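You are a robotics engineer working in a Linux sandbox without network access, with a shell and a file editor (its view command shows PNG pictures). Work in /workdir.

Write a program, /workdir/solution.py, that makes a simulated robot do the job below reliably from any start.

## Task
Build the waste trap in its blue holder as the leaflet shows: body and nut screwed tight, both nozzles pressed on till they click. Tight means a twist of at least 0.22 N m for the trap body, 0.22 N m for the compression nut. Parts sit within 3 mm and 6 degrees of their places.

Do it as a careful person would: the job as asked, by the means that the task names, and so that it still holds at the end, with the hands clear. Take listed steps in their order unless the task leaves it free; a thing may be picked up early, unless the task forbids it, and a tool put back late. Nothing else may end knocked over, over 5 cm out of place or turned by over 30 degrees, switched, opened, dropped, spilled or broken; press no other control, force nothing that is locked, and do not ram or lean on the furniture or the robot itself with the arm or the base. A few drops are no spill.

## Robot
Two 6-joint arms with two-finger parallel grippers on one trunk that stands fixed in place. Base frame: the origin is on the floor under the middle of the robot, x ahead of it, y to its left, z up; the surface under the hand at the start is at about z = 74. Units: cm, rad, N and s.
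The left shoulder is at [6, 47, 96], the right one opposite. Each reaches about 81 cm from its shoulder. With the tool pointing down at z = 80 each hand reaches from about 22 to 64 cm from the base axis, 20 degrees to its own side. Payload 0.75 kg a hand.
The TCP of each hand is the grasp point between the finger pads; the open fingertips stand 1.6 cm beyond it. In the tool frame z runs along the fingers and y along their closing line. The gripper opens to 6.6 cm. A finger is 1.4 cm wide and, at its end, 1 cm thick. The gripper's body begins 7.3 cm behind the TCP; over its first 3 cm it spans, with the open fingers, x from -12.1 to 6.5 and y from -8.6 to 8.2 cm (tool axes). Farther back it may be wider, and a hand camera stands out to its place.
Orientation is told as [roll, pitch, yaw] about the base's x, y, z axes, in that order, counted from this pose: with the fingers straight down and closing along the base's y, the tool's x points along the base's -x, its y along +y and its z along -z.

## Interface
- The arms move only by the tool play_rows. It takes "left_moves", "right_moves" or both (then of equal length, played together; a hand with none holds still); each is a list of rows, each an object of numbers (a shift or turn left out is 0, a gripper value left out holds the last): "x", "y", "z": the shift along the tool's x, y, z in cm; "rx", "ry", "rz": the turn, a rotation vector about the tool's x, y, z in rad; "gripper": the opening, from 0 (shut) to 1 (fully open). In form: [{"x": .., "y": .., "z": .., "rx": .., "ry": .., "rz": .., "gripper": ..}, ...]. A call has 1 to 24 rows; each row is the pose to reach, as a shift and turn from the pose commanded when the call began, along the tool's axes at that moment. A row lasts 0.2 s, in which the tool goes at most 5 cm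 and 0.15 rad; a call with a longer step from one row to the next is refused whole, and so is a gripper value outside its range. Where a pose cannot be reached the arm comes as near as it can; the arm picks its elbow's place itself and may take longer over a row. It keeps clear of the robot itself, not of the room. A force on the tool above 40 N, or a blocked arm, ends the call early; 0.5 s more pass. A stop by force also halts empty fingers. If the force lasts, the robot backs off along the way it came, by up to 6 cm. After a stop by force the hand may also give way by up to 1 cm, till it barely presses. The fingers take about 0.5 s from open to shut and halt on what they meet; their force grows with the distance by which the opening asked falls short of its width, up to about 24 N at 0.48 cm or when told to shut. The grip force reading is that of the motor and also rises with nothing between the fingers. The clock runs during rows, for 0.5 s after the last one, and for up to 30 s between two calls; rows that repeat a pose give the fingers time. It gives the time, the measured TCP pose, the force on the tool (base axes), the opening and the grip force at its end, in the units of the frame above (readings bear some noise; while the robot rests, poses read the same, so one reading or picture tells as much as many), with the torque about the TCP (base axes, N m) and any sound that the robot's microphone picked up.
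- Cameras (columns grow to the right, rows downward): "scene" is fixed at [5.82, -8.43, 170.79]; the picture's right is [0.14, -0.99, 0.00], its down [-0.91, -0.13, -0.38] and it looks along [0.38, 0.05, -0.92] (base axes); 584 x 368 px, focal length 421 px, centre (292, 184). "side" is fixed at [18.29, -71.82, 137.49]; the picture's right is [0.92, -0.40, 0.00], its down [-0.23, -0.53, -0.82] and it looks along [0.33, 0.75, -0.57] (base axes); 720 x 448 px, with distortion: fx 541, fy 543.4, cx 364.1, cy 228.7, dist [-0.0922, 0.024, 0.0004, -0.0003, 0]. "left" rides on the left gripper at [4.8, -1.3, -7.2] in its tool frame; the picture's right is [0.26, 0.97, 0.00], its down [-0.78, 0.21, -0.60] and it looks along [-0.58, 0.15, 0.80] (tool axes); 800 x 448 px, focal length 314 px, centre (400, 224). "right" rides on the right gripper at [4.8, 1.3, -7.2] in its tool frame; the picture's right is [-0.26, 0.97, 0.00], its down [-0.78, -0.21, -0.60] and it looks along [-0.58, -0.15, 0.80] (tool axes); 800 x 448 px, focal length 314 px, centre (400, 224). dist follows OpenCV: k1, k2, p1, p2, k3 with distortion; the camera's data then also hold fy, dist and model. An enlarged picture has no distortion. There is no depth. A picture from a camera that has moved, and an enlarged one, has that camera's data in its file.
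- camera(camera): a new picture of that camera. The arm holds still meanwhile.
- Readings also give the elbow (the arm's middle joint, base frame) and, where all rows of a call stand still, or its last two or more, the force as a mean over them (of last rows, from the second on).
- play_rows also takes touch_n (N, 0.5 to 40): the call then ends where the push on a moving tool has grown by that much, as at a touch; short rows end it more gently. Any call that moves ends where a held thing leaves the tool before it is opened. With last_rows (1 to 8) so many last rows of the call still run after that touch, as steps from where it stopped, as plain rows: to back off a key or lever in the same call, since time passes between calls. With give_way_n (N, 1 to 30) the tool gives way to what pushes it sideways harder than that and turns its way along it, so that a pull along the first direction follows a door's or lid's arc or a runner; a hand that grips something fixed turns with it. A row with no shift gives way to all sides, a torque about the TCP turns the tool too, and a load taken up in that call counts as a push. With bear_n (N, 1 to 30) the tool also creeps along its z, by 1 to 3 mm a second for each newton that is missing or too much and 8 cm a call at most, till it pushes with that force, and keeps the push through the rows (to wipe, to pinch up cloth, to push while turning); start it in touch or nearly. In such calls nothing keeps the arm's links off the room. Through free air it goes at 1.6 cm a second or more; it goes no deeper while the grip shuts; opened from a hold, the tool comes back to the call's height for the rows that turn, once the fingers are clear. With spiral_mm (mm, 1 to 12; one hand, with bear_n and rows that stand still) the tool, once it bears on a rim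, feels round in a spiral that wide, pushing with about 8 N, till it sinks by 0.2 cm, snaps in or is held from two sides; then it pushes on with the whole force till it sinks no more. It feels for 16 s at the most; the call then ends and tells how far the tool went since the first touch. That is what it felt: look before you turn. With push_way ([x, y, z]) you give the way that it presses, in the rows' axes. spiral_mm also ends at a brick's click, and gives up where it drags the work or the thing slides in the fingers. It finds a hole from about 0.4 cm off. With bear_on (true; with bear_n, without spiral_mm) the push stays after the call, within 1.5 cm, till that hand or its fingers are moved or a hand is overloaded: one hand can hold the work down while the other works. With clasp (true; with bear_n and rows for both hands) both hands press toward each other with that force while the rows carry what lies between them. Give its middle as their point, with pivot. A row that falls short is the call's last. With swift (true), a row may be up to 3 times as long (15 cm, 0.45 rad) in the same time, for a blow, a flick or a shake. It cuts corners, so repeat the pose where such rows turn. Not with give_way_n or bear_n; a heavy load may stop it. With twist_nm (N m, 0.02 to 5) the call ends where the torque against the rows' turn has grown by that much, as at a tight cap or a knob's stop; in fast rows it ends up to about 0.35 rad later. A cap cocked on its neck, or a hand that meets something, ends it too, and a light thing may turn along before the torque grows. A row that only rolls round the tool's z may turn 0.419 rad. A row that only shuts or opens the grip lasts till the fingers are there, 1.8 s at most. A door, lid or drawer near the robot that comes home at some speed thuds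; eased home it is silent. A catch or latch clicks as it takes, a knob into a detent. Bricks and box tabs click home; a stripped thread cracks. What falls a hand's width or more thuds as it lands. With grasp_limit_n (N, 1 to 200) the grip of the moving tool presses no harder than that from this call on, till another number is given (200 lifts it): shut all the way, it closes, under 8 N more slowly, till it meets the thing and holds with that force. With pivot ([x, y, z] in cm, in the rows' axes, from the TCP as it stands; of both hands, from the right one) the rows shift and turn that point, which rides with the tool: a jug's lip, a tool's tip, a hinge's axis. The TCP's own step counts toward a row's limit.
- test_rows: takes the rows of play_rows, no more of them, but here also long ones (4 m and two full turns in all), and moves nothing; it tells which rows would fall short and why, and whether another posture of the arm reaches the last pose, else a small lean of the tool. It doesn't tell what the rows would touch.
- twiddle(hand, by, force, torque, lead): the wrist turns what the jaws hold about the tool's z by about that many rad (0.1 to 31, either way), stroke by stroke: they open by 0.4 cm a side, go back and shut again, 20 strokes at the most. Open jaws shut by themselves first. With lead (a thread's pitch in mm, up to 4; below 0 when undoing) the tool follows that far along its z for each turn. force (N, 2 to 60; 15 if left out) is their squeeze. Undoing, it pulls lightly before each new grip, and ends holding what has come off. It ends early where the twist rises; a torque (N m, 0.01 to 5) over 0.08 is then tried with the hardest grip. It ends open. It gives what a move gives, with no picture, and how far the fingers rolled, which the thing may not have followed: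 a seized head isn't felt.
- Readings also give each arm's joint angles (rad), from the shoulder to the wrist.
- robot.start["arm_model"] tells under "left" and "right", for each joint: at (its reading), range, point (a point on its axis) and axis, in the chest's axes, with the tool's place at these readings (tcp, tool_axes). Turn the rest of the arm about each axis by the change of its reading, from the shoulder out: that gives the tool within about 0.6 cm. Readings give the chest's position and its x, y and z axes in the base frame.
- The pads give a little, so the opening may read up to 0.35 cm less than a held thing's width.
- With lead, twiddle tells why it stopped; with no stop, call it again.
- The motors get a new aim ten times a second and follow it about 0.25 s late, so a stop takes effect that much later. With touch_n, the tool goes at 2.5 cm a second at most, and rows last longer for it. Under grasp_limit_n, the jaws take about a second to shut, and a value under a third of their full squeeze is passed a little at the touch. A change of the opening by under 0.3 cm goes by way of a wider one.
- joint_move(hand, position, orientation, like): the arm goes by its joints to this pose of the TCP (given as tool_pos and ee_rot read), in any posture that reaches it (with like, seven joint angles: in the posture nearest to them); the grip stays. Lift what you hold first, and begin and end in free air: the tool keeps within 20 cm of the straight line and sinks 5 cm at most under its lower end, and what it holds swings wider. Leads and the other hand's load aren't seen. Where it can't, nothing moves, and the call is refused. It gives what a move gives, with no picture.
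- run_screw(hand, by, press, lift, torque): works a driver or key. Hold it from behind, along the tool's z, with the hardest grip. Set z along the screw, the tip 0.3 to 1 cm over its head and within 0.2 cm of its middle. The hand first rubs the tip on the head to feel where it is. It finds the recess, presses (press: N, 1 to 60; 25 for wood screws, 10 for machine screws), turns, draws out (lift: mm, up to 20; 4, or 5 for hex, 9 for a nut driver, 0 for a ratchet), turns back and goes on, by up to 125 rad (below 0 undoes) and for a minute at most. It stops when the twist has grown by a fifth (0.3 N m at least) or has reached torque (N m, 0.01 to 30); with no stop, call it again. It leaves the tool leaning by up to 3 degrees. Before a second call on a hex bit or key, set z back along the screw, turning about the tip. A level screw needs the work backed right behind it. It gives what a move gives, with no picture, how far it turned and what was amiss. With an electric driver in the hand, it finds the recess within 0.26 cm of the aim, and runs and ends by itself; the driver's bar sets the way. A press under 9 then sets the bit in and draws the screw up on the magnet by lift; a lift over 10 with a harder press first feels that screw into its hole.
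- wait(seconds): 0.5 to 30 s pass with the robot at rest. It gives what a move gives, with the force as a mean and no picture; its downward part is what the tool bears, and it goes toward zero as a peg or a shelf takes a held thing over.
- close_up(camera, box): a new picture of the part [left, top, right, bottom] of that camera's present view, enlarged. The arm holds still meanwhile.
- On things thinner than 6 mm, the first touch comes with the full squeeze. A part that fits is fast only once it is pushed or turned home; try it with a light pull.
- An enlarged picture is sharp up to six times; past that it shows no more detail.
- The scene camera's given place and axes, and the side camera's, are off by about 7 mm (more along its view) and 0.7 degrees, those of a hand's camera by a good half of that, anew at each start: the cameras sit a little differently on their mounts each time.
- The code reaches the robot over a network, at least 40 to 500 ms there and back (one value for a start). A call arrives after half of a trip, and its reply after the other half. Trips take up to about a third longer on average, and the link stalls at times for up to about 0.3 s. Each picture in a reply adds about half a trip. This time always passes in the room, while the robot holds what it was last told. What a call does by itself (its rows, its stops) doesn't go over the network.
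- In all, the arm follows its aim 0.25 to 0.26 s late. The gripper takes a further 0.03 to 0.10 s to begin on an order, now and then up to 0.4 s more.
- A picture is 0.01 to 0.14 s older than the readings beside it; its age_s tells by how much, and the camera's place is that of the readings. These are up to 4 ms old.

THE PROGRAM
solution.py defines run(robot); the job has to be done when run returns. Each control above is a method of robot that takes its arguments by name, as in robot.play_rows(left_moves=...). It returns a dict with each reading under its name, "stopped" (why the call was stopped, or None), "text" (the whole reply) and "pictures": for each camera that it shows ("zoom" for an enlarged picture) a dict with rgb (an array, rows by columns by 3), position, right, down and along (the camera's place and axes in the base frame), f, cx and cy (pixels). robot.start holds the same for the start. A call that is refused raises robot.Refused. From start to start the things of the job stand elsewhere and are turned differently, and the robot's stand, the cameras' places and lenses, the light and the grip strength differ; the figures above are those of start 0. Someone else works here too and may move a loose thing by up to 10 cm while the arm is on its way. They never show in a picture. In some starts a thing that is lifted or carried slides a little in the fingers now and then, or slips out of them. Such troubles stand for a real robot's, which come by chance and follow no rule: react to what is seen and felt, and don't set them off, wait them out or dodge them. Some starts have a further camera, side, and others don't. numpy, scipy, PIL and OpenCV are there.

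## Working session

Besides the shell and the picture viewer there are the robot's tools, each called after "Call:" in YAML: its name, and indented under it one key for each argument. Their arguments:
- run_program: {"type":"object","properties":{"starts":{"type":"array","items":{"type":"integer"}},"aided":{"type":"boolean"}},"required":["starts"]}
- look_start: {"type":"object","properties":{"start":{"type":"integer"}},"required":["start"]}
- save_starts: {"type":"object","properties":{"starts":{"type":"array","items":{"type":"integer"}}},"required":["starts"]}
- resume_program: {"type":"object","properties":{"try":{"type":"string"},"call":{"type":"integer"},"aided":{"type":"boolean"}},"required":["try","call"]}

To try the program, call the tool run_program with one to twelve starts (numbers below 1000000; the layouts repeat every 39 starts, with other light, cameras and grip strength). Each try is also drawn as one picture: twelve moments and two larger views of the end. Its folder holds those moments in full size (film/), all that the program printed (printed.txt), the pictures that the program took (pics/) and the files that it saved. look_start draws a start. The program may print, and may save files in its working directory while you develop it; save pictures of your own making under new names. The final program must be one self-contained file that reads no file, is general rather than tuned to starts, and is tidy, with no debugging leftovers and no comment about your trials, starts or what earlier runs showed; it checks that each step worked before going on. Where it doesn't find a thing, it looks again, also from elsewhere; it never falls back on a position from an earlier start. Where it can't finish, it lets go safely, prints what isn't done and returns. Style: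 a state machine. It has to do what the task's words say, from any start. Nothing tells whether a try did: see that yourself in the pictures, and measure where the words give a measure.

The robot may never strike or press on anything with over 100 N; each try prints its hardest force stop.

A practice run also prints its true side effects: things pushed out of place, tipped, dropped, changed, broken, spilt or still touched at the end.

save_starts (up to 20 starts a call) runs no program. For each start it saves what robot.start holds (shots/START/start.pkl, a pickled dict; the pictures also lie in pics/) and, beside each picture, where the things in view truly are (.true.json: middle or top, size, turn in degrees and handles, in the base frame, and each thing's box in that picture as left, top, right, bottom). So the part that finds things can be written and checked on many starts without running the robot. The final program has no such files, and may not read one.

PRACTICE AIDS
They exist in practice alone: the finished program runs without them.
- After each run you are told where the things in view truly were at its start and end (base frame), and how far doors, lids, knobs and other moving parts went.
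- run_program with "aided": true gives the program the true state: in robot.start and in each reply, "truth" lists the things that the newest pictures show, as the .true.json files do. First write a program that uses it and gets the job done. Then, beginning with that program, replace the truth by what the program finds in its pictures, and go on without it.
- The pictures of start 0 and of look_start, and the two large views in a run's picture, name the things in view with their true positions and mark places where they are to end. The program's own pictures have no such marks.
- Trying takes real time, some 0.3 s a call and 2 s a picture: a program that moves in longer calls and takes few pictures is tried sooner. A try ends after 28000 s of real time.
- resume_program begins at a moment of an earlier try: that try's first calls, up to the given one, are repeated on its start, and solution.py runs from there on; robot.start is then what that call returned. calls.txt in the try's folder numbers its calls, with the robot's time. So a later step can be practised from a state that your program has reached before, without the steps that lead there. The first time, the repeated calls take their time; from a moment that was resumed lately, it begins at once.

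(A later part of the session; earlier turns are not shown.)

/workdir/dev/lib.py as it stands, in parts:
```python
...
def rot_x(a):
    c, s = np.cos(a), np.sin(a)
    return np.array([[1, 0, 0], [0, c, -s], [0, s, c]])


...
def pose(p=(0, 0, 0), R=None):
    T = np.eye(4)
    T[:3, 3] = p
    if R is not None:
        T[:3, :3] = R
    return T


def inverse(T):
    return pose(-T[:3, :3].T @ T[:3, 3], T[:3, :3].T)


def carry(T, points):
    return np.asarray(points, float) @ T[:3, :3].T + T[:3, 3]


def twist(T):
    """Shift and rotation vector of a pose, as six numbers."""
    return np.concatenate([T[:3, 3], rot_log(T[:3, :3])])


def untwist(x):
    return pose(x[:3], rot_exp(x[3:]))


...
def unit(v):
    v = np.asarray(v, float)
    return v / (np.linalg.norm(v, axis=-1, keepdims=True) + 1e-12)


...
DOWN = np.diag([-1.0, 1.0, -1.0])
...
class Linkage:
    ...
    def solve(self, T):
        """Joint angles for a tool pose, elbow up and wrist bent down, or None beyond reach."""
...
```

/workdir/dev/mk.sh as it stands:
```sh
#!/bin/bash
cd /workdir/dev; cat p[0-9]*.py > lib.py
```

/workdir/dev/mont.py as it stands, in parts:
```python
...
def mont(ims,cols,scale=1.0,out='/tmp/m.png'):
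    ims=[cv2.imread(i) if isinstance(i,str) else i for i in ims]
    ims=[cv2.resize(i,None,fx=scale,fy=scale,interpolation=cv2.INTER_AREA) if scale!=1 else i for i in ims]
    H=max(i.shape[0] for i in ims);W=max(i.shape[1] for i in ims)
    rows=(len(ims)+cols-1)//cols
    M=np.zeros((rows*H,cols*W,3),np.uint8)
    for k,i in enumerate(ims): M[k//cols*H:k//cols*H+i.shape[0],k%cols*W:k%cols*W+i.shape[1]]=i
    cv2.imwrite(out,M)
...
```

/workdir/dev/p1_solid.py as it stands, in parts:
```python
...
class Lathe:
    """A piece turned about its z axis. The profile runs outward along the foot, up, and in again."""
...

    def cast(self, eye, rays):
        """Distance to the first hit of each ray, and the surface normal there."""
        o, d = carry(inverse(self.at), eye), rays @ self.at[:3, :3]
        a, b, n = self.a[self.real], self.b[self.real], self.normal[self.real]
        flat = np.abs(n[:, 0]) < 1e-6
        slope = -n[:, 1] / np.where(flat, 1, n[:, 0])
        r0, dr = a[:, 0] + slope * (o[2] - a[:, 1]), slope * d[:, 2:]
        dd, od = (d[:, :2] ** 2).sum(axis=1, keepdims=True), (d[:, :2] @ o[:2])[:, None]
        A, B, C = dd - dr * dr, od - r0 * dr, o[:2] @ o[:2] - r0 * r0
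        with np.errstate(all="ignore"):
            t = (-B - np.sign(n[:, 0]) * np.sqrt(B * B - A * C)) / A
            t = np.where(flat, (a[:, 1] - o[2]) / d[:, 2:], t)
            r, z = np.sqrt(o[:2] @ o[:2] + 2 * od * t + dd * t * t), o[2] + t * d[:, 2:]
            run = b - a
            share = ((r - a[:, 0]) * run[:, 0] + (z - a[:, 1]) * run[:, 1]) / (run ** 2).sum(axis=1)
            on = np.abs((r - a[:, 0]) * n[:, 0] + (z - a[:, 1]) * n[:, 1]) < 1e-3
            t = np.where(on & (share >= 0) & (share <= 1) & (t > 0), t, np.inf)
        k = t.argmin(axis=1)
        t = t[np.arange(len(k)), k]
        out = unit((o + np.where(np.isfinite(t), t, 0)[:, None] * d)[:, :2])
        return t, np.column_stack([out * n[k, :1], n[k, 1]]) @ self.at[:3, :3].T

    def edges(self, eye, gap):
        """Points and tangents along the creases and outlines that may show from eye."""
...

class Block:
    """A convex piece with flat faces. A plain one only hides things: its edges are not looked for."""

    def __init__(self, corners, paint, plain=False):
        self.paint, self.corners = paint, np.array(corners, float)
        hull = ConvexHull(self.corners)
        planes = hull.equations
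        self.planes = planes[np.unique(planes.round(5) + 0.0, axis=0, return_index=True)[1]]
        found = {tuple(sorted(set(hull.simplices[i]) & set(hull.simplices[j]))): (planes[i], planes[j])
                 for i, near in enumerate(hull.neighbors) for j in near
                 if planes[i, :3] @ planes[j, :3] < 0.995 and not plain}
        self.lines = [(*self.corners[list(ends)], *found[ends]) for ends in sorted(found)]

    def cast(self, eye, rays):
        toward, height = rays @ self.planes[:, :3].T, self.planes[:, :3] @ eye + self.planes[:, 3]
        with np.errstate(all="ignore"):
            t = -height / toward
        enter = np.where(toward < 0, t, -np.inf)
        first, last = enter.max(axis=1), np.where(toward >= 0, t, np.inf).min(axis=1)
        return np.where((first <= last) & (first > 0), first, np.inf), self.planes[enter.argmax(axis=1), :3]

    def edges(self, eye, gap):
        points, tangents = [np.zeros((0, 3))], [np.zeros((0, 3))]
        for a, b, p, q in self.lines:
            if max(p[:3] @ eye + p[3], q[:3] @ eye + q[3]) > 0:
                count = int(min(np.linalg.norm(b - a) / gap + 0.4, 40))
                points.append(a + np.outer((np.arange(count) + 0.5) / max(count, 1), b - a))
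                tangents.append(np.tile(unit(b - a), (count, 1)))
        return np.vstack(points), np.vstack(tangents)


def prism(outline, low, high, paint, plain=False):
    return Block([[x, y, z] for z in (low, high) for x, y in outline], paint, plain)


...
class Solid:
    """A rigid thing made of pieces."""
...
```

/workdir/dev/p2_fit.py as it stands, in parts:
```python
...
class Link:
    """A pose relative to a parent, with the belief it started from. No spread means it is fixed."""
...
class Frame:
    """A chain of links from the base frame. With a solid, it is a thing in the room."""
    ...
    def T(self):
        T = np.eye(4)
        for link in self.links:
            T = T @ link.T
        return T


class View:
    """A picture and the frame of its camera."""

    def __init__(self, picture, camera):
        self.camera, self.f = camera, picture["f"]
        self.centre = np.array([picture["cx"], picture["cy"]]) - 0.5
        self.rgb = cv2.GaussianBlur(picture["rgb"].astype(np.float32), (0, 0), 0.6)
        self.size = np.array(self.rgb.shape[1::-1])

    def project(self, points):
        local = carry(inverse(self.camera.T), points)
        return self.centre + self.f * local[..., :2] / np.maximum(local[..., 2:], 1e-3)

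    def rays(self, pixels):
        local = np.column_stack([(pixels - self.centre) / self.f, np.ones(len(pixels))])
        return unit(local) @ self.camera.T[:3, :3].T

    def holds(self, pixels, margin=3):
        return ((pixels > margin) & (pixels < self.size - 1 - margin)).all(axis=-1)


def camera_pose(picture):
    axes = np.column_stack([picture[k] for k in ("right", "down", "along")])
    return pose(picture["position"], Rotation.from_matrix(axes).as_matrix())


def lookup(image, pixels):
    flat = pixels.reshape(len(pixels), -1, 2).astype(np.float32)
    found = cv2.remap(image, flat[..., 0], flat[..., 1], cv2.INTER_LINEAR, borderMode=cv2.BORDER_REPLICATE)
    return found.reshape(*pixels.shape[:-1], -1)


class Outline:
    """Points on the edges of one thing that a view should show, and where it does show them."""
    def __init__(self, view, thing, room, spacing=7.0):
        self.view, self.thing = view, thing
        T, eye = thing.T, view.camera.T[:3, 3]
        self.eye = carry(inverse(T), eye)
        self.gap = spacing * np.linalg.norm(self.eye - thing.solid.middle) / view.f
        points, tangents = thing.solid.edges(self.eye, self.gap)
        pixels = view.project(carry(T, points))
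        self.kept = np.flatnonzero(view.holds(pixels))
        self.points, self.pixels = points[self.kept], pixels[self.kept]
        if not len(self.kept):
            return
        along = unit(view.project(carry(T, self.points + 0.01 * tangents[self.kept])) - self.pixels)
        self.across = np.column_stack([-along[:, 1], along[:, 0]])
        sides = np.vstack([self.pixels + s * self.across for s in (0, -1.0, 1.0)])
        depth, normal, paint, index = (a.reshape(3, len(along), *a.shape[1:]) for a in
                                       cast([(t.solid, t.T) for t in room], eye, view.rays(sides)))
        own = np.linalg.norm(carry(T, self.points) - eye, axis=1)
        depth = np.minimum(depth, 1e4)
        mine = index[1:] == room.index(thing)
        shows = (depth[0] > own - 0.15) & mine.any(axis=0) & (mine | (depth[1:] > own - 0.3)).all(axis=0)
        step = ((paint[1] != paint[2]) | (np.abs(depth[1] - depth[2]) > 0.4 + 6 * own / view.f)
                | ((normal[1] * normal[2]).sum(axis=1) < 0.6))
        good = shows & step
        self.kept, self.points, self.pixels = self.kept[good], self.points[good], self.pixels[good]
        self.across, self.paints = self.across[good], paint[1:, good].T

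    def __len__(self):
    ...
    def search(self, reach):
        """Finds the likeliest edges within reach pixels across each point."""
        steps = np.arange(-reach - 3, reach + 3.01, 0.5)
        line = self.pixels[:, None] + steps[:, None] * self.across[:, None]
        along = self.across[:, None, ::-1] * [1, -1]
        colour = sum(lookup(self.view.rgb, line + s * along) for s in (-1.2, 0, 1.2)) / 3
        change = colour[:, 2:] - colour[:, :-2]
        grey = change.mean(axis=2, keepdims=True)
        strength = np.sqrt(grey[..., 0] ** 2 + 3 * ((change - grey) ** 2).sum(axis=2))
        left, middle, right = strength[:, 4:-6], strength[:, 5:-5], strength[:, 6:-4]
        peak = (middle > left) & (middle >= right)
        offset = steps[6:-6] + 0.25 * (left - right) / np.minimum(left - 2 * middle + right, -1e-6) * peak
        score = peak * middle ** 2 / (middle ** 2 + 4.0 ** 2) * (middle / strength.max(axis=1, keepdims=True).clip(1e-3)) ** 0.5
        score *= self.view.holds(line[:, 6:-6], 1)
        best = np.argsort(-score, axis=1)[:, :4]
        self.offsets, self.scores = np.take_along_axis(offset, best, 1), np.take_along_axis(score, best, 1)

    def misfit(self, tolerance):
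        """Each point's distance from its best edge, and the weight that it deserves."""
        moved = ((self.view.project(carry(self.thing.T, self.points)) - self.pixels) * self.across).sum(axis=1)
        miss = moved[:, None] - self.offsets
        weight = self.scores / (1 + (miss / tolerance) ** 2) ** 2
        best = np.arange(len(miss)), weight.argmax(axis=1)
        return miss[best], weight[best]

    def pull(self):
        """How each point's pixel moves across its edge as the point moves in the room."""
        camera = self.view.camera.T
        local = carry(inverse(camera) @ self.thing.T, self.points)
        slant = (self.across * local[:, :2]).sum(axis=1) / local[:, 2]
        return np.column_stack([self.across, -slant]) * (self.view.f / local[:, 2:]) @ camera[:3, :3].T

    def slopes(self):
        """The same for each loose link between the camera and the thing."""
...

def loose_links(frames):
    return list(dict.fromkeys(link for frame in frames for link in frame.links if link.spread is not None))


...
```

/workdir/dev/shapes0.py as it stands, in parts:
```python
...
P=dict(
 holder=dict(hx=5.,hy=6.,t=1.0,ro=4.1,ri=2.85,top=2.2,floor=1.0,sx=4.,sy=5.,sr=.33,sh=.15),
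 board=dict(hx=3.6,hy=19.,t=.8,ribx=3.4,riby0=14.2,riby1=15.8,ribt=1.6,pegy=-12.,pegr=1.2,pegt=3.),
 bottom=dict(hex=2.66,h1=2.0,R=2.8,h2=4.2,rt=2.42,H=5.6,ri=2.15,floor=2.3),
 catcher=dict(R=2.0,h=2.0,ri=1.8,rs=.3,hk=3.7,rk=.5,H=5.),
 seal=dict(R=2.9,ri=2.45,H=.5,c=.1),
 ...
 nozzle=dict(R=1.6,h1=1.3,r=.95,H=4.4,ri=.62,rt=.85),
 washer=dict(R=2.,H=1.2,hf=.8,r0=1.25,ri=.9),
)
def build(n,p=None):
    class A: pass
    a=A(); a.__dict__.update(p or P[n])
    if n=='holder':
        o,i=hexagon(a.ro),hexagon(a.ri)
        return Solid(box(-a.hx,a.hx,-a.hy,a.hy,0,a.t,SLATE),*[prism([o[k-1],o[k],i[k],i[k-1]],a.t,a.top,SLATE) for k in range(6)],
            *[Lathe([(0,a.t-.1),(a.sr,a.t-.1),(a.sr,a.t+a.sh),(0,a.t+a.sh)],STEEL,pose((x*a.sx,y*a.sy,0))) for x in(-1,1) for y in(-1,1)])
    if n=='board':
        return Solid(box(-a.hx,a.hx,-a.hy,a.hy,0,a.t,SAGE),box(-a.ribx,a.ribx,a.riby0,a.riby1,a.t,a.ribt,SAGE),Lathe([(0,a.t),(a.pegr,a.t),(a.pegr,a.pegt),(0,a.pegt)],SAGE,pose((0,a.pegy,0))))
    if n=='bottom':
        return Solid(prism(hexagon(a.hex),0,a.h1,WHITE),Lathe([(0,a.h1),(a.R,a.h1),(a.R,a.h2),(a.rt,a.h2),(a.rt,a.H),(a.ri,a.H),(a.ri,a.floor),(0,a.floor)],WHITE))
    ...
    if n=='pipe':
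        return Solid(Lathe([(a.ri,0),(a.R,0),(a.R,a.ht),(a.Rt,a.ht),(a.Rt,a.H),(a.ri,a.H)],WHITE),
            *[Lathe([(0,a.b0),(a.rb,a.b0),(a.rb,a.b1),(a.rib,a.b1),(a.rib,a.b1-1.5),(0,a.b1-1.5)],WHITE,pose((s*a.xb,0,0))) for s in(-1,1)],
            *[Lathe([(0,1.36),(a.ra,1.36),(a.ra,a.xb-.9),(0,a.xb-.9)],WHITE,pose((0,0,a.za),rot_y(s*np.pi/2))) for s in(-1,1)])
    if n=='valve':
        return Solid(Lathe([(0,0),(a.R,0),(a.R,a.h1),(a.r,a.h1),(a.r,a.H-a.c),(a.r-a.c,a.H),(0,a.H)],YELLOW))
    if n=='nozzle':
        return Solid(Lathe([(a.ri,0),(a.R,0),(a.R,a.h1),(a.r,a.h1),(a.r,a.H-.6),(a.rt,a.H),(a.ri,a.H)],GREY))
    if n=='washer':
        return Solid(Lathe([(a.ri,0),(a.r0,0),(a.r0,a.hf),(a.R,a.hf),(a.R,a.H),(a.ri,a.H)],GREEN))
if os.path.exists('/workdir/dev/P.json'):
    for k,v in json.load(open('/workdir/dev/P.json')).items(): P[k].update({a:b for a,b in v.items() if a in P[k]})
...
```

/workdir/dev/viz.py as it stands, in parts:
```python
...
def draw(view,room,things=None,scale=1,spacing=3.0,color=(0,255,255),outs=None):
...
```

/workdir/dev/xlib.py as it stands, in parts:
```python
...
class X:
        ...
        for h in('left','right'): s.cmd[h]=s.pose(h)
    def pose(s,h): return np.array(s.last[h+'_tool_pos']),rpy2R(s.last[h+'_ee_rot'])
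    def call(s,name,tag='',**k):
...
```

View /tmp/m.png

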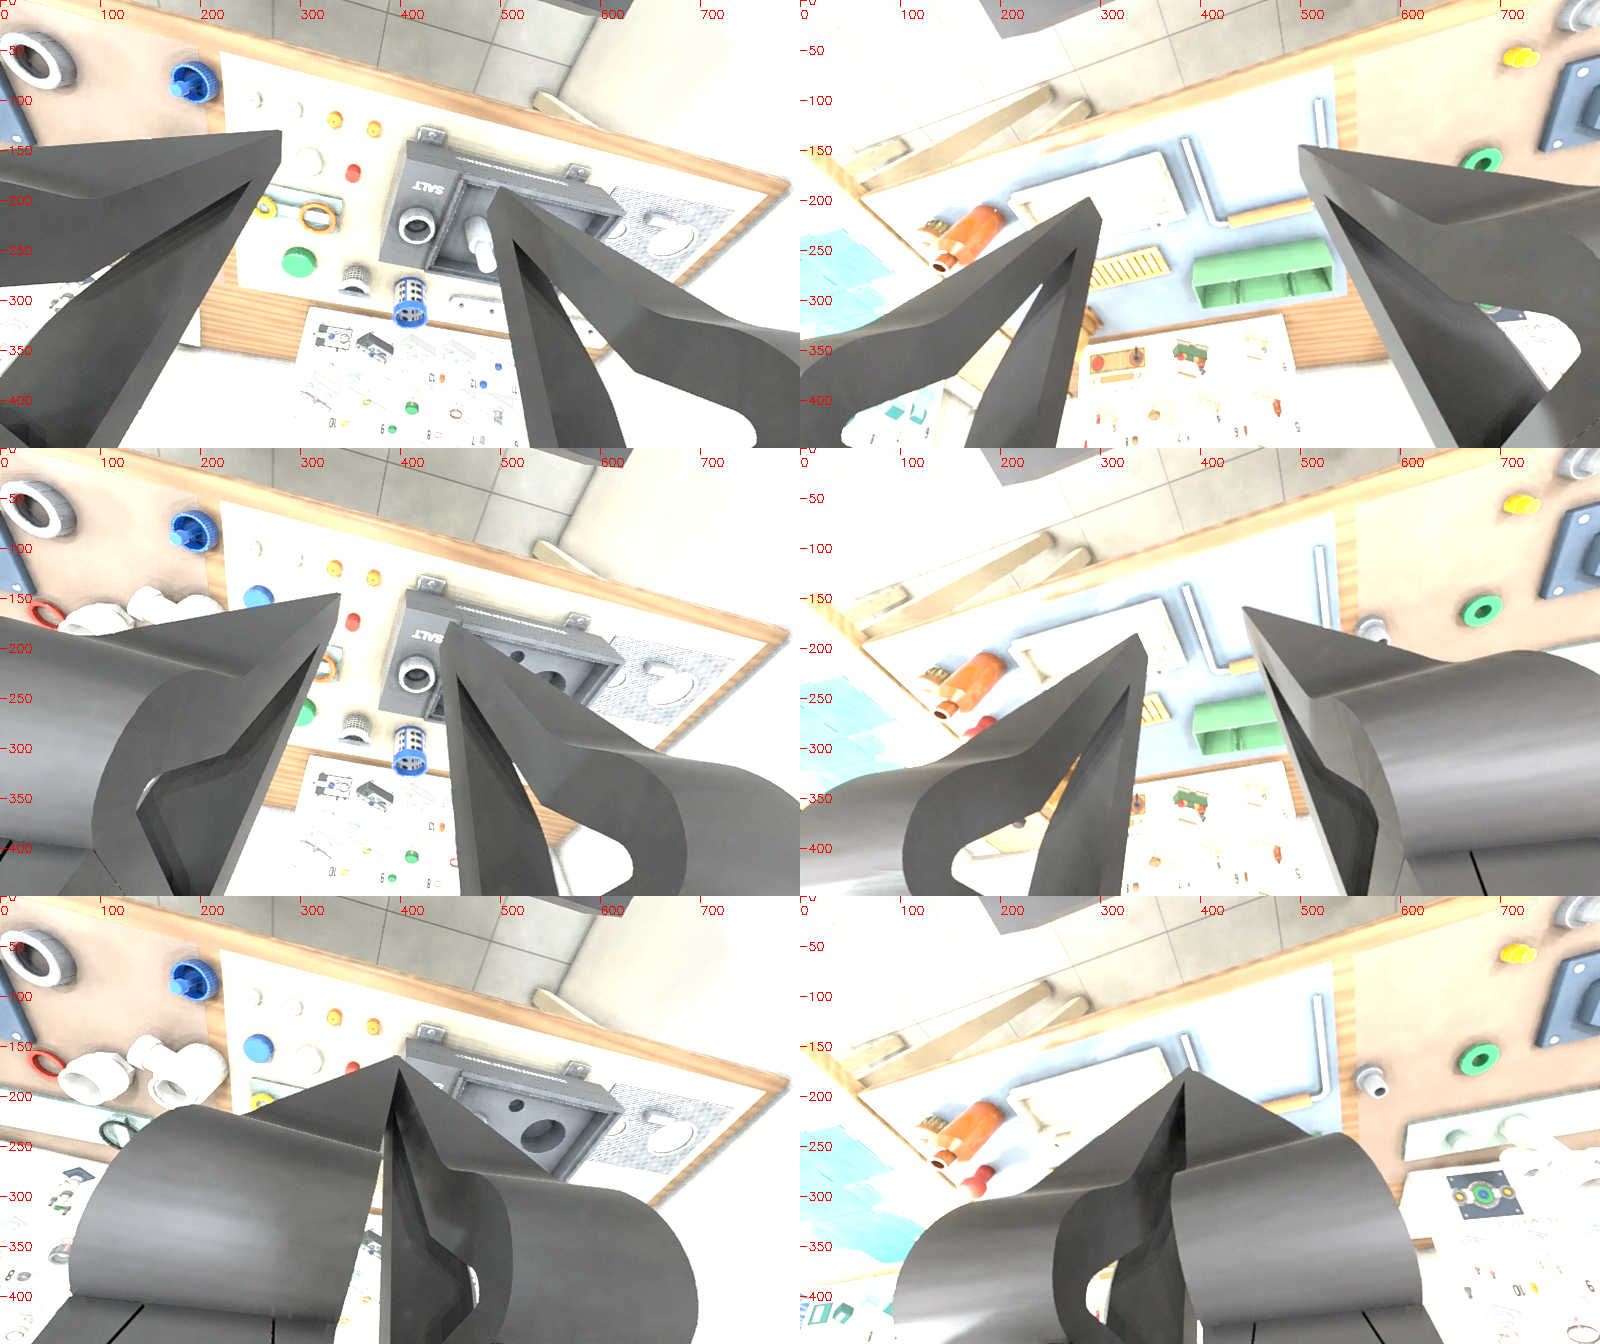

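```bash
cd /workdir; python3 - <<'EOF'
import re
s=open('dev/p1_solid.py').read()
old=s[s.index('class Block:'):s.index('    def cast(self, eye, rays):\n        toward')]
new='''class Block:
    """A convex piece with flat faces. With lines, only these pairs of corners count as its edges."""

    def __init__(self, corners, paint, lines=None):
        self.paint, self.corners = paint, np.array(corners, float)
        hull = ConvexHull(self.corners)
        planes = hull.equations
        self.planes = planes[np.unique(planes.round(5) + 0.0, axis=0, return_index=True)[1]]
        if lines is None:
            lines = sorted({tuple(sorted(set(hull.simplices[i]) & set(hull.simplices[j])))
                            for i, near in enumerate(hull.neighbors) for j in near
                            if planes[i, :3] @ planes[j, :3] < 0.995})
        self.lines = [self.corners[list(ends)] for ends in lines]

'''
s=s.replace(old,new)
old=s[s.index('        for a, b, p, q in self.lines:'):s.index('        return np.vstack(points), np.vstack(tangents)\n\n\ndef prism')]
new='''        for a, b in self.lines:
            count = int(min(np.linalg.norm(b - a) / gap + 0.4, 40))
            points.append(a + np.outer((np.arange(count) + 0.5) / max(count, 1), b - a))
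            tangents.append(np.tile(unit(b - a), (count, 1)))
'''
s=s.replace(old,new).replace('plain=False','lines=None').replace(', paint, plain)',', paint, lines)')
open('dev/p1_solid.py','w').write(s)
s=open('dev/shapes0.py').read()
s=s.replace(" washer=dict("," finger=dict(xf=.35,xb=-.35,zt=1.6,t0=.15,xc=2.0,tc=1.7,yc=.05,xd=-2.6,yd=.05,bx=1.9,bz=-5.2,br=1.1,b1=2.0),\n washer=dict(")
s=s.replace("    if n=='washer':","""    if n in('finger','finger-'):
        s=-1 if n=='finger-' else 1
        C=np.array([(a.xf,0,a.zt),(a.xf,a.t0,a.zt),(a.xb,0,a.zt),(a.xb,a.t0,a.zt),(a.xc,a.yc,-4),(a.xc,a.tc,-4),(a.xd,a.yd,-7.3),(a.xd,2,-7.3),(1.6,.1,-7.3),(1.6,2,-7.3)])*[1,s,1]
        return Solid(Block(C,BLACK,[(1,5),(0,2),(2,6)]),Lathe([(0,.1),(a.br,.1),(a.br,a.b1),(0,a.b1)],BLACK,pose((a.bx,0,a.bz),rot_x(-s*np.pi/2))))
    if n=='washer':""").replace("a.__dict__.update(p or P[n])","a.__dict__.update(p or P[n.rstrip('-')])")
open('dev/shapes0.py','w').write(s)
EOF
dev/mk.sh
cat > dev/ba.py <<'EOF'
from shapes0 import *
import scipy.linalg
def rpyT(st,h): return pose(st[h+'_tool_pos'],Rotation.from_euler('xyz',st[h+'_ee_rot']).as_matrix()@DOWN)
def bundle(groups,names,reaches,free=None,psig=.3,fixed=(),noise=1.5,spacing=7):
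    """groups: list of (views,things,room); things have .name ; optimises links and P[names]"""
    links=loose_links([f for vs,ts,r in groups for f in [v.camera for v in vs]+list(ts)])
    keys=[(n,k) for n in names for k in P[n] if (n,k) not in fixed and (free is None or (n,k) in free)]
    P0={k:P[k[0]][k[1]] for k in keys}
    place={l:slice(6*i,6*i+6) for i,l in enumerate(links)}; N=6*len(links); M=N+len(keys)
    allth=list({id(t):t for vs,ts,r in groups for t in r}.values())
    for reach in reaches:
        sol={n:build(n) for n in set(t.name for t in allth)}
        for t in allth: t.solid=sol[t.name]
        pert={}
        for n in sol:
            for j,(b,k) in enumerate(keys):
                if b==n.rstrip('-'): p=dict(P[b]); p[k]+=1e-4; pert[n,j]=build(n,p)
        outs=[o for vs,ts,r in groups for v in vs for t in ts if len(o:=Outline(v,t,r,spacing))]
        for o in outs:
            o.search(reach*max(1,(o.view.f/400)**.5) if reach>2 else reach); o.d={}
            X0=o.thing.solid.edges(o.eye,o.gap)[0]
            for (n,j),s in pert.items():
                if n==o.thing.name:
                    X=s.edges(o.eye,o.gap)[0]
                    if X.shape==X0.shape:
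                        D=(X-X0)[o.kept]/1e-4
                        if 1e-3<np.abs(D).max()<20: o.d[j]=D
        for share in(.7,.5,.35,.25):
            tol=max(share*reach,.8)
            H=np.zeros((M,M));g=np.zeros(M)
            for l,at in place.items():
                H[at,at]=np.diag(l.spread**-2.); g[at]=twist(inverse(l.mean)@l.T)/l.spread**2
            for j,k in enumerate(keys): H[N+j,N+j]=psig**-2; g[N+j]=(P[k[0]][k[1]]-P0[k])/psig**2
            rms=[]
            for o in outs:
                m,w=o.misfit(tol); rms.append((m*m*w).sum()/max(w.sum(),1e-9)); w=w/max(noise,tol)**2
                sl=o.slopes(); pl=o.pull()@o.thing.T[:3,:3]
                idx=[i for l in sl for i in range(place[l].start,place[l].stop)]+[N+j for j in o.d]
                if not idx: continue
                J=np.column_stack(list(sl.values())+[(pl*D).sum(1) for D in o.d.values()])
                H[np.ix_(idx,idx)]+=J.T@(w[:,None]*J); g[idx]+=J.T@(w*m)
            st=-np.linalg.solve(H,g)
            for l,at in place.items(): l.T=l.T@untwist(st[at])
            for j,k in enumerate(keys): P[k[0]][k[1]]+=float(st[N+j])
            for o in outs:
                for j,D in o.d.items(): o.points=o.points+D*st[N+j]
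        print('reach',reach,'rms',np.sqrt(np.mean(rms)).round(2),flush=True)
    sol={n:build(n) for n in set(t.name for t in allth)}
    for t in allth: t.solid=sol[t.name]
    C=np.sqrt(np.diag(np.linalg.inv(H)))
    for n in names: print(n,' '.join(f"{k[1]}={P[n][k[1]]:.3f}"+(f"(±{C[N+j]:.2f})" if C[N+j]>.015 else '') for j,k in enumerate(keys) if k[0]==n))
    return outs
def saveP(): json.dump(P,open('/workdir/dev/P.json','w'))
def mk(name,*links):
    f=Frame(*links,solid=build(name)); f.name=name; return f
def fingers(tool,op): return [mk(n,*tool,Link(pose((0,s*op/2,0)))) for n,s in(('finger',1),('finger-',-1))]
EOF
cat > /tmp/d.py <<'EOF'
import sys,pickle; sys.path.insert(0,'/workdir/dev')
from ba import *; from mont import mont; from viz import draw
L=pickle.load(open('runs/005_start8/log.pkl','rb'))
G=[];eye={}
for i,e in enumerate(L['log']):
    if e['tag']=='fingers':
        h=e['args']['camera']; pic=e['reply']['pictures'][h]
        E=inverse(rpyT(e['state'],h))@camera_pose(pic)
        if h not in eye: eye[h]=Link(E,[.25]*3+[.004]*3); print(h,E.round(4))
        v=View(pic,Frame(eye[h])); r=fingers([],e['state'][h+'_opening']); G.append(([v],r,r))
for s in range(12):
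    d=pickle.load(open(f'shots/{s}/start.pkl','rb'))
    for h in('left','right'):
        pic=d['pictures'][h]; E=inverse(rpyT(d,h))@camera_pose(pic)
        eye[s,h]=Link(E,[.25]*3+[.004]*3)
        v=View(pic,Frame(eye[s,h])); r=fingers([],d[h+'_opening']); G.append(([v],r,r))
def show(ks): mont([draw(View.__new__(View) if 0 else G[k][0][0],G[k][2]) for k in ks],2)
show([0,6,2,8,4,10])
EOF
python3 /tmp/d.py
```

```text
left [[ 2.5570e-01 -7.7510e-01 -5.7780e-01  4.8645e+00]
 [ 9.6680e-01  2.0510e-01  1.5270e-01 -1.1517e+00]
 [ 1.0000e-04 -5.9760e-01  8.0180e-01 -7.1331e+00]
 [ 0.0000e+00  0.0000e+00  0.0000e+00  1.0000e+00]]
right [[-2.5630e-01 -7.7470e-01 -5.7800e-01  4.8739e+00]
 [ 9.6660e-01 -2.0600e-01 -1.5260e-01  1.2284e+00]
 [-9.0000e-04 -5.9780e-01  8.0160e-01 -7.3063e+00]
 [ 0.0000e+00  0.0000e+00  0.0000e+00  1.0000e+00]]
```

View /tmp/m.png

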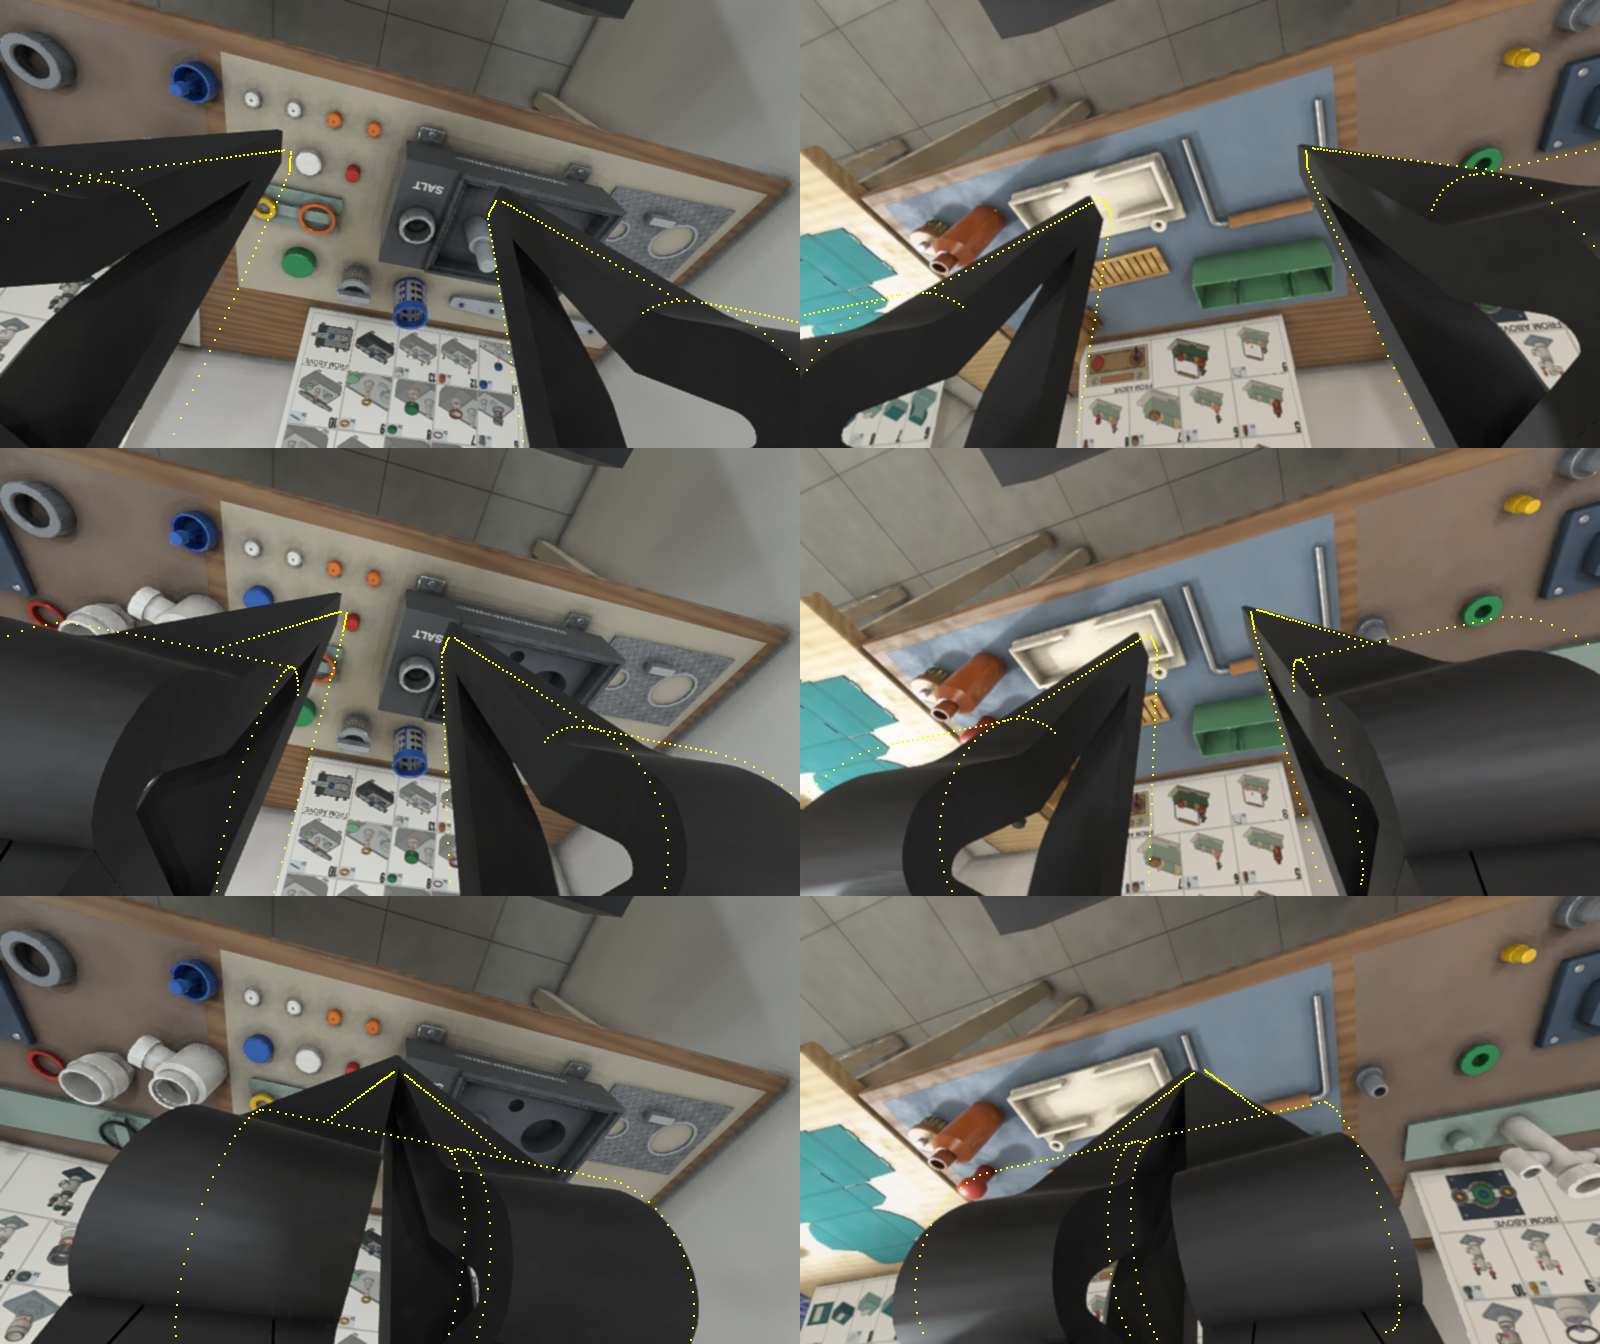

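```bash
cd /workdir; python3 - <<'EOF'
s=open('dev/p2_fit.py').read()
s=s.replace('''class View:
    """A picture and the frame of its camera."""

    def __init__(self, picture, camera):
        self.camera, self.f = camera, picture["f"]
        self.centre = np.array([picture["cx"], picture["cy"]]) - 0.5
        self.rgb = cv2.GaussianBlur(picture["rgb"].astype(np.float32), (0, 0), 0.6)
        self.size = np.array(self.rgb.shape[1::-1])
''','''# For each paint: the range of its log brightness, its two tints, and how far these scatter.
PAINTS = {
    MAT: (4.0, 4.9, 0.095, -0.012, 0.025),
    SLATE: (3.5, 4.7, -0.13, 0.0, 0.035),
    SAGE: (4.1, 5.1, 0.0, 0.045, 0.018),
    WHITE: (4.6, 5.7, 0.012, 0.003, 0.02),
    GREY: (3.9, 5.0, -0.015, 0.0, 0.018),
    YELLOW: (4.3, 5.3, 0.42, 0.08, 0.07),
    RED: (3.8, 4.9, 0.42, -0.17, 0.08),
    GREEN: (3.7, 4.8, -0.1, 0.27, 0.06),
    BLUE: (3.6, 4.9, -0.36, -0.06, 0.07),
    BLACK: (2.0, 4.1, 0.0, 0.0, 0.03),
    STEEL: (4.7, 5.7, 0.0, 0.0, 0.03),
}


def shades(rgb):
    """Log brightness and two tints of colours."""
    r, g, b = np.moveaxis(rgb, -1, 0)
    total = r + g + b + 24
    return np.stack([np.log(total / 3), (r - b) / total, (g - (r + b) / 2) / total], axis=-1)


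def likeness(shade, paint):
    """From 0 to 1: how well shades suit a paint."""
    low, high, a, b, scatter = PAINTS[paint]
    off = ((np.maximum(low - shade[..., 0], 0) + np.maximum(shade[..., 0] - high, 0)) / 0.15) ** 2
    off = off + ((shade[..., 1] - a) ** 2 + 2 * (shade[..., 2] - b) ** 2) / scatter ** 2
    return 1 / (1 + (off / 5) ** 2)


class View:
    """A picture and the frame of its camera. The gains undo that camera's brightness and colour cast."""

    def __init__(self, picture, camera, gains=(1, 1, 1)):
        self.camera, self.f = camera, picture["f"]
        self.centre = np.array([picture["cx"], picture["cy"]]) - 0.5
        self.rgb = cv2.GaussianBlur(picture["rgb"] * np.float32(gains), (0, 0), 0.6)
        self.size = np.array(self.rgb.shape[1::-1])
        self.shade, self.maps = shades(self.rgb), {}

    def map(self, paint, blur=0):
        """Where the picture has that paint."""
        if (paint, blur) not in self.maps:
            self.maps[paint, blur] = (cv2.GaussianBlur(self.map(paint), (0, 0), blur) if blur
                                      else likeness(self.shade, paint).astype(np.float32))
        return self.maps[paint, blur]
''')
s=s.replace('''        self.across, self.paints = self.across[good], paint[1:, good].T
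''','''        flip = (~mine[0] | (mine[1] & (depth[2] < depth[1])))[good, None]
        self.across = np.where(flip, -self.across[good], self.across[good])
        self.inside, self.outside = np.where(flip, paint[:0:-1, good].T, paint[1:, good].T).T
''')
s=s.replace('''        score *= self.view.holds(line[:, 6:-6], 1)
''','''        shade = shades(colour)
        for paint in set(self.inside):
            rows = self.inside == paint
            inner, outer = (likeness(shade[rows, k:k - 12], paint) for k in (1, 11))
            apart = (self.outside[rows] != paint)[:, None]
            score[rows] *= (0.05 + 0.95 * inner) * np.where(apart, 1 - 0.7 * outer, 0.05 + 0.65 * outer)
        score *= self.view.holds(line[:, 6:-6], 1)
''')
old=s[s.index('    def pull(self):'):s.index('def loose_links')]
new='''    def local(self):
        return carry(inverse(self.view.camera.T) @ self.thing.T, self.points)

    def pull(self):
        """How each point's pixel moves across its edge as the point moves before the camera."""
        local = self.local()
        slant = (self.across * local[:, :2]).sum(axis=1) / local[:, 2]
        return np.column_stack([self.across, -slant]) * (self.view.f / local[:, 2:])

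    def motions(self):
        """For each loose link, how its six freedoms move each point before the camera."""
        local, found = self.local(), {}
        for frame, sign in ((self.thing, 1), (self.view.camera, -1)):
            T = inverse(self.view.camera.T)
            for link in frame.links:
                T = T @ link.T
                if link.spread is not None:
                    axes = np.broadcast_to(T[:3, :3].T, (len(local), 3, 3))
                    motion = np.concatenate([axes, np.cross(axes, (local - T[:3, 3])[:, None])], axis=1)
                    found[link] = found.get(link, 0) + sign * motion
        return found

    def slopes(self):
        pull = self.pull()
        return {link: np.einsum("nij,nj->ni", motion, pull) for link, motion in self.motions().items()}


'''
s=s.replace(old,new)
s+='''def align(view, things, room, link, blurs=(12, 8, 5, 3, 2), tries=400):
    """Searches one link's whole spread for the pose that puts the things' outlines on their paints."""
    dice, centre, scatter = np.random.default_rng(0), np.zeros(6), np.diag(link.spread ** 2)
    for blur in blurs:
        steps = dice.multivariate_normal(centre, scatter, tries, method="eigh")
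        steps[0], score = centre, np.zeros(tries)
        for thing in things:
            outline = Outline(view, thing, room, 9.0)
            if not len(outline) or not (rim := outline.inside != outline.outside).any():
                continue
            local = outline.local()[rim] + np.einsum("ki,nij->knj", steps, outline.motions()[link][rim])
            pixels = view.centre + view.f * local[..., :2] / np.maximum(local[..., 2:], 0.5)
            for paint in set(outline.inside[rim]):
                rows = outline.inside[rim] == paint
                aside, image = (1 + 0.7 * blur) * outline.across[rim][rows], view.map(paint, blur)
                step = lookup(image, pixels[:, rows] - aside) - lookup(image, pixels[:, rows] + aside)
                score += step.sum(axis=(1, 2)) / np.sqrt(rim.sum() + 10)
        drift = (twist(inverse(link.mean) @ link.T) + steps) / link.spread
        best = steps[np.argsort(0.02 * (drift ** 2).sum(axis=1) - score)[:tries // 16]]
        link.T = link.T @ untwist(best[:5].mean(axis=0))
        scatter = 1.5 * np.cov(best.T) + 0.1 * scatter


'''
open('dev/p2_fit.py','w').write(s)
s=open('dev/ba.py').read()
s=s.replace("pl=o.pull()@o.thing.T[:3,:3]","pl=o.pull()@o.view.camera.T[:3,:3].T@o.thing.T[:3,:3]")
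open('dev/ba.py','w').write(s)
EOF
dev/mk.sh; cat >> /tmp/d.py <<'EOF'
import time
P['finger'].update(bz=-5.4,bx=1.75,tc=1.9)
for it in range(2):
    t=time.time()
    for vs,ts,r in G:
        l=vs[0].camera.links[0]
        for f in r: f.solid=build(f.name)
        if vs[0] is G[0][0][0] or vs[0] is G[6][0][0] or l not in (eye['left'],eye['right']): align(vs[0],ts,r,l)
    print(time.time()-t)
    bundle(G,['finger'],(20,12,8,5,3,3) if it==0 else (8,5,3,2),fixed=[('finger','zt')])
show([0,6,2,8,4,10])
D=np.array([twist(inverse(l.mean)@l.T) for l in eye.values()]); print(D.mean(0).round(3),D.std(0).round(3))
for h in ('left','right'):
    X=np.array([eye[s,h].T[:3,3] for s in range(12)]);Y=np.array([eye[s,h].mean[:3,3] for s in range(12)]); print(X.mean(0),X.std(0),Y.mean(0),Y.std(0))
saveP()
EOF
python3 /tmp/d.py | tail -22
```

```text
 [ 0.0000e+00  0.0000e+00  0.0000e+00  1.0000e+00]]
right [[-2.5630e-01 -7.7470e-01 -5.7800e-01  4.8739e+00]
 [ 9.6660e-01 -2.0600e-01 -1.5260e-01  1.2284e+00]
 [-9.0000e-04 -5.9780e-01  8.0160e-01 -7.3063e+00]
 [ 0.0000e+00  0.0000e+00  0.0000e+00  1.0000e+00]]
4.194829702377319
reach 20 rms 1.16
reach 12 rms 0.83
reach 8 rms 0.66
reach 5 rms 0.49
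reach 3 rms 0.31
reach 3 rms 0.32
finger xf=0.807(±0.05) xb=-0.173(±0.05) t0=0.250(±0.03) xc=1.942(±0.05) tc=2.624(±0.02) yc=0.050(±0.30) xd=-3.334(±0.05) yd=0.863 bx=2.051(±0.05) bz=-5.611 br=1.136 b1=2.120
2.9512054920196533
reach 8 rms 0.67
reach 5 rms 0.48
reach 3 rms 0.31
reach 2 rms 0.27
finger xf=0.812(±0.05) xb=-0.169(±0.05) t0=0.249(±0.03) xc=1.938(±0.05) tc=2.655(±0.02) yc=0.050(±0.30) xd=-3.354(±0.05) yd=0.875 bx=2.043(±0.05) bz=-5.669 br=1.160 b1=2.117
[ 0.064  0.034 -0.051 -0.    -0.    -0.001] [0.201 0.212 0.488 0.002 0.002 0.004]
[ 4.87481583 -1.25130255 -7.4097498 ] [0.27132846 0.2209203  0.39082477] [ 4.80473059 -1.27813483 -7.14088751] [0.10164322 0.09823181 0.02442726]
[ 4.76653987  1.33477541 -7.18641552] [0.31544349 0.24947025 0.37664666] [ 4.84139311  1.29012116 -7.29425323] [0.03055391 0.05196833 0.01164999]
```

View /tmp/m.png

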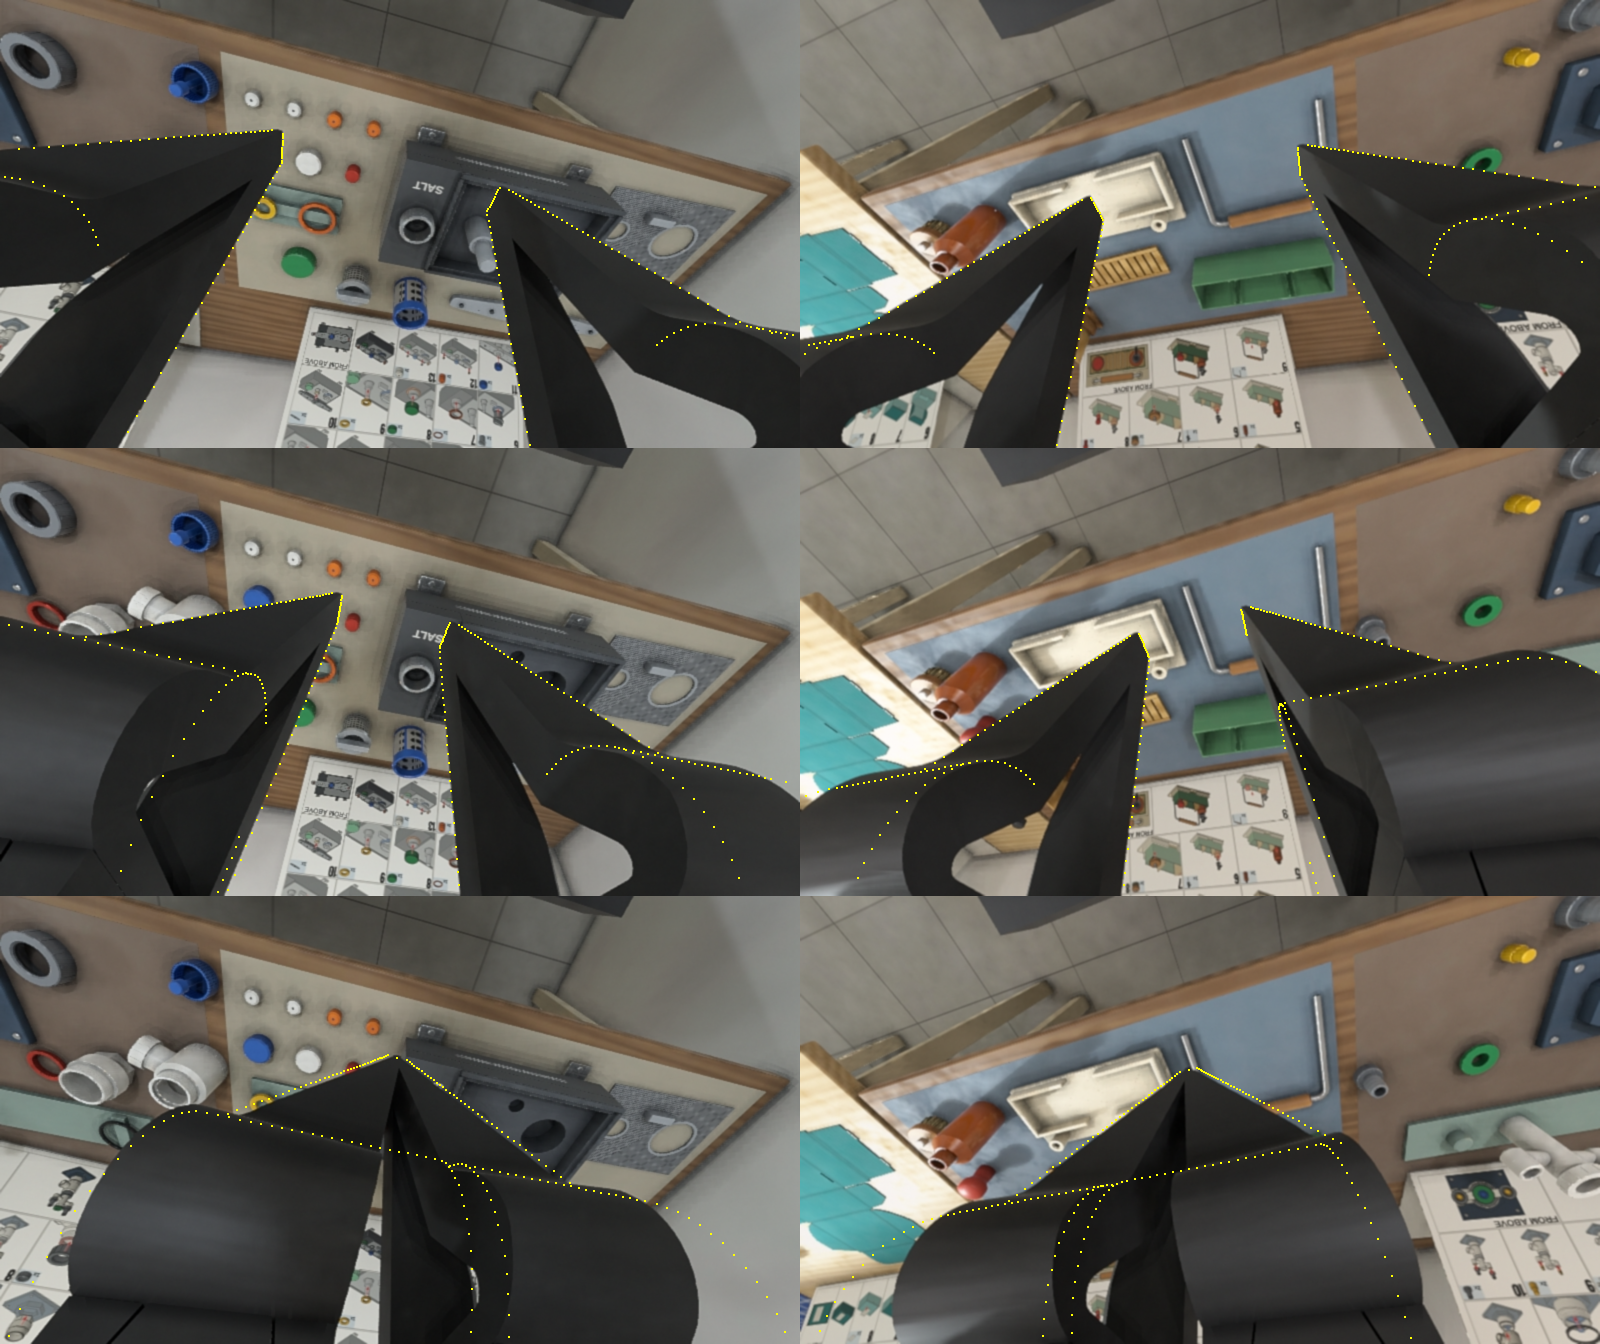

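```bash
cd /workdir; python3 - <<'EOF'
s=open('dev/shapes0.py').read()
a=s.index("        C=np.array([(a.xf"); b=s.index("    if n=='washer':")
s=s[:a]+"""        C=np.array([(a.xf,a.y0,a.zt),(a.xf,a.t0,a.zt),(a.xb,a.y0,a.zt),(a.xb,a.t0,a.zt),(a.xc,a.yc,-3),(a.xc,a.tc,-3),(a.xd,a.yd,-4),(a.xd,2.2,-4)])*[1,s,1]
        D=np.array([(1.8,.5,-3),(1.8,2.3,-3),(-2.3,.6,-4),(-2.3,2.3,-4),(-3.4,.8,-7.3),(-3.4,2.4,-7.3),(2.2,.7,-7.3),(2.2,2.4,-7.3)])*[1,s,1]
        B=[(2.0+1.25*np.cos(t),s*y,-5.6+1.25*np.sin(t)) for t in np.arange(10)*np.pi/5 for y in (.55,2.35)]
        return Solid(Block(C,BLACK,[(1,5),(0,2),(2,6)]),Block(D,BLACK,[]),Block(B,BLACK,[]))
"""+s[b:]
s=s.replace("xf=.35,xb=-.35,zt=1.6,t0=.15,xc=2.0,tc=1.7,yc=.05,xd=-2.6,yd=.05,bx=1.9,bz=-5.2,br=1.1,b1=2.0","xf=.81,xb=-.17,zt=1.6,y0=0.,t0=.25,xc=1.74,tc=2.22,yc=.4,xd=-2.17,yd=.55")
open('dev/shapes0.py','w').write(s)
s=open('/tmp/d.py').read().replace("P['finger'].update(bz=-5.4,bx=1.75,tc=1.9)","").replace("show([0,6,2,8,4,10])\nD","show([0,2,4,8,13,20])\nD").replace('range(2):','range(3):')
open('/tmp/d.py','w').write(s)
EOF
rm dev/P.json; python3 /tmp/d.py | tail -10; python3 -c "
import cv2; im=cv2.imread('/tmp/m.png'); cv2.imwrite('/tmp/m.png',cv2.resize(im,None,fx=.8,fy=.8,interpolation=cv2.INTER_AREA))"
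```

```text
finger xf=0.810(±0.05) xb=-0.169(±0.05) y0=-0.001 t0=0.248(±0.03) xc=1.733(±0.05) tc=2.245(±0.03) yc=0.400(±0.30) xd=-2.187(±0.05) yd=0.557
2.8881659507751465
reach 8 rms 0.61
reach 5 rms 0.55
reach 3 rms 0.36
reach 2 rms 0.28
finger xf=0.810(±0.05) xb=-0.169(±0.05) y0=-0.001 t0=0.248(±0.03) xc=1.733(±0.05) tc=2.244(±0.03) yc=0.400(±0.30) xd=-2.187(±0.05) yd=0.557
[ 0.064  0.034 -0.052 -0.    -0.    -0.001] [0.201 0.213 0.491 0.001 0.002 0.004]
[ 4.87467785 -1.25320828 -7.41149541] [0.27077967 0.22069303 0.39527343] [ 4.80473059 -1.27813483 -7.14088751] [0.10164322 0.09823181 0.02442726]
[ 4.76576225  1.33495126 -7.18926532] [0.31571102 0.25009278 0.37986099] [ 4.84139311  1.29012116 -7.29425323] [0.03055391 0.05196833 0.01164999]
```

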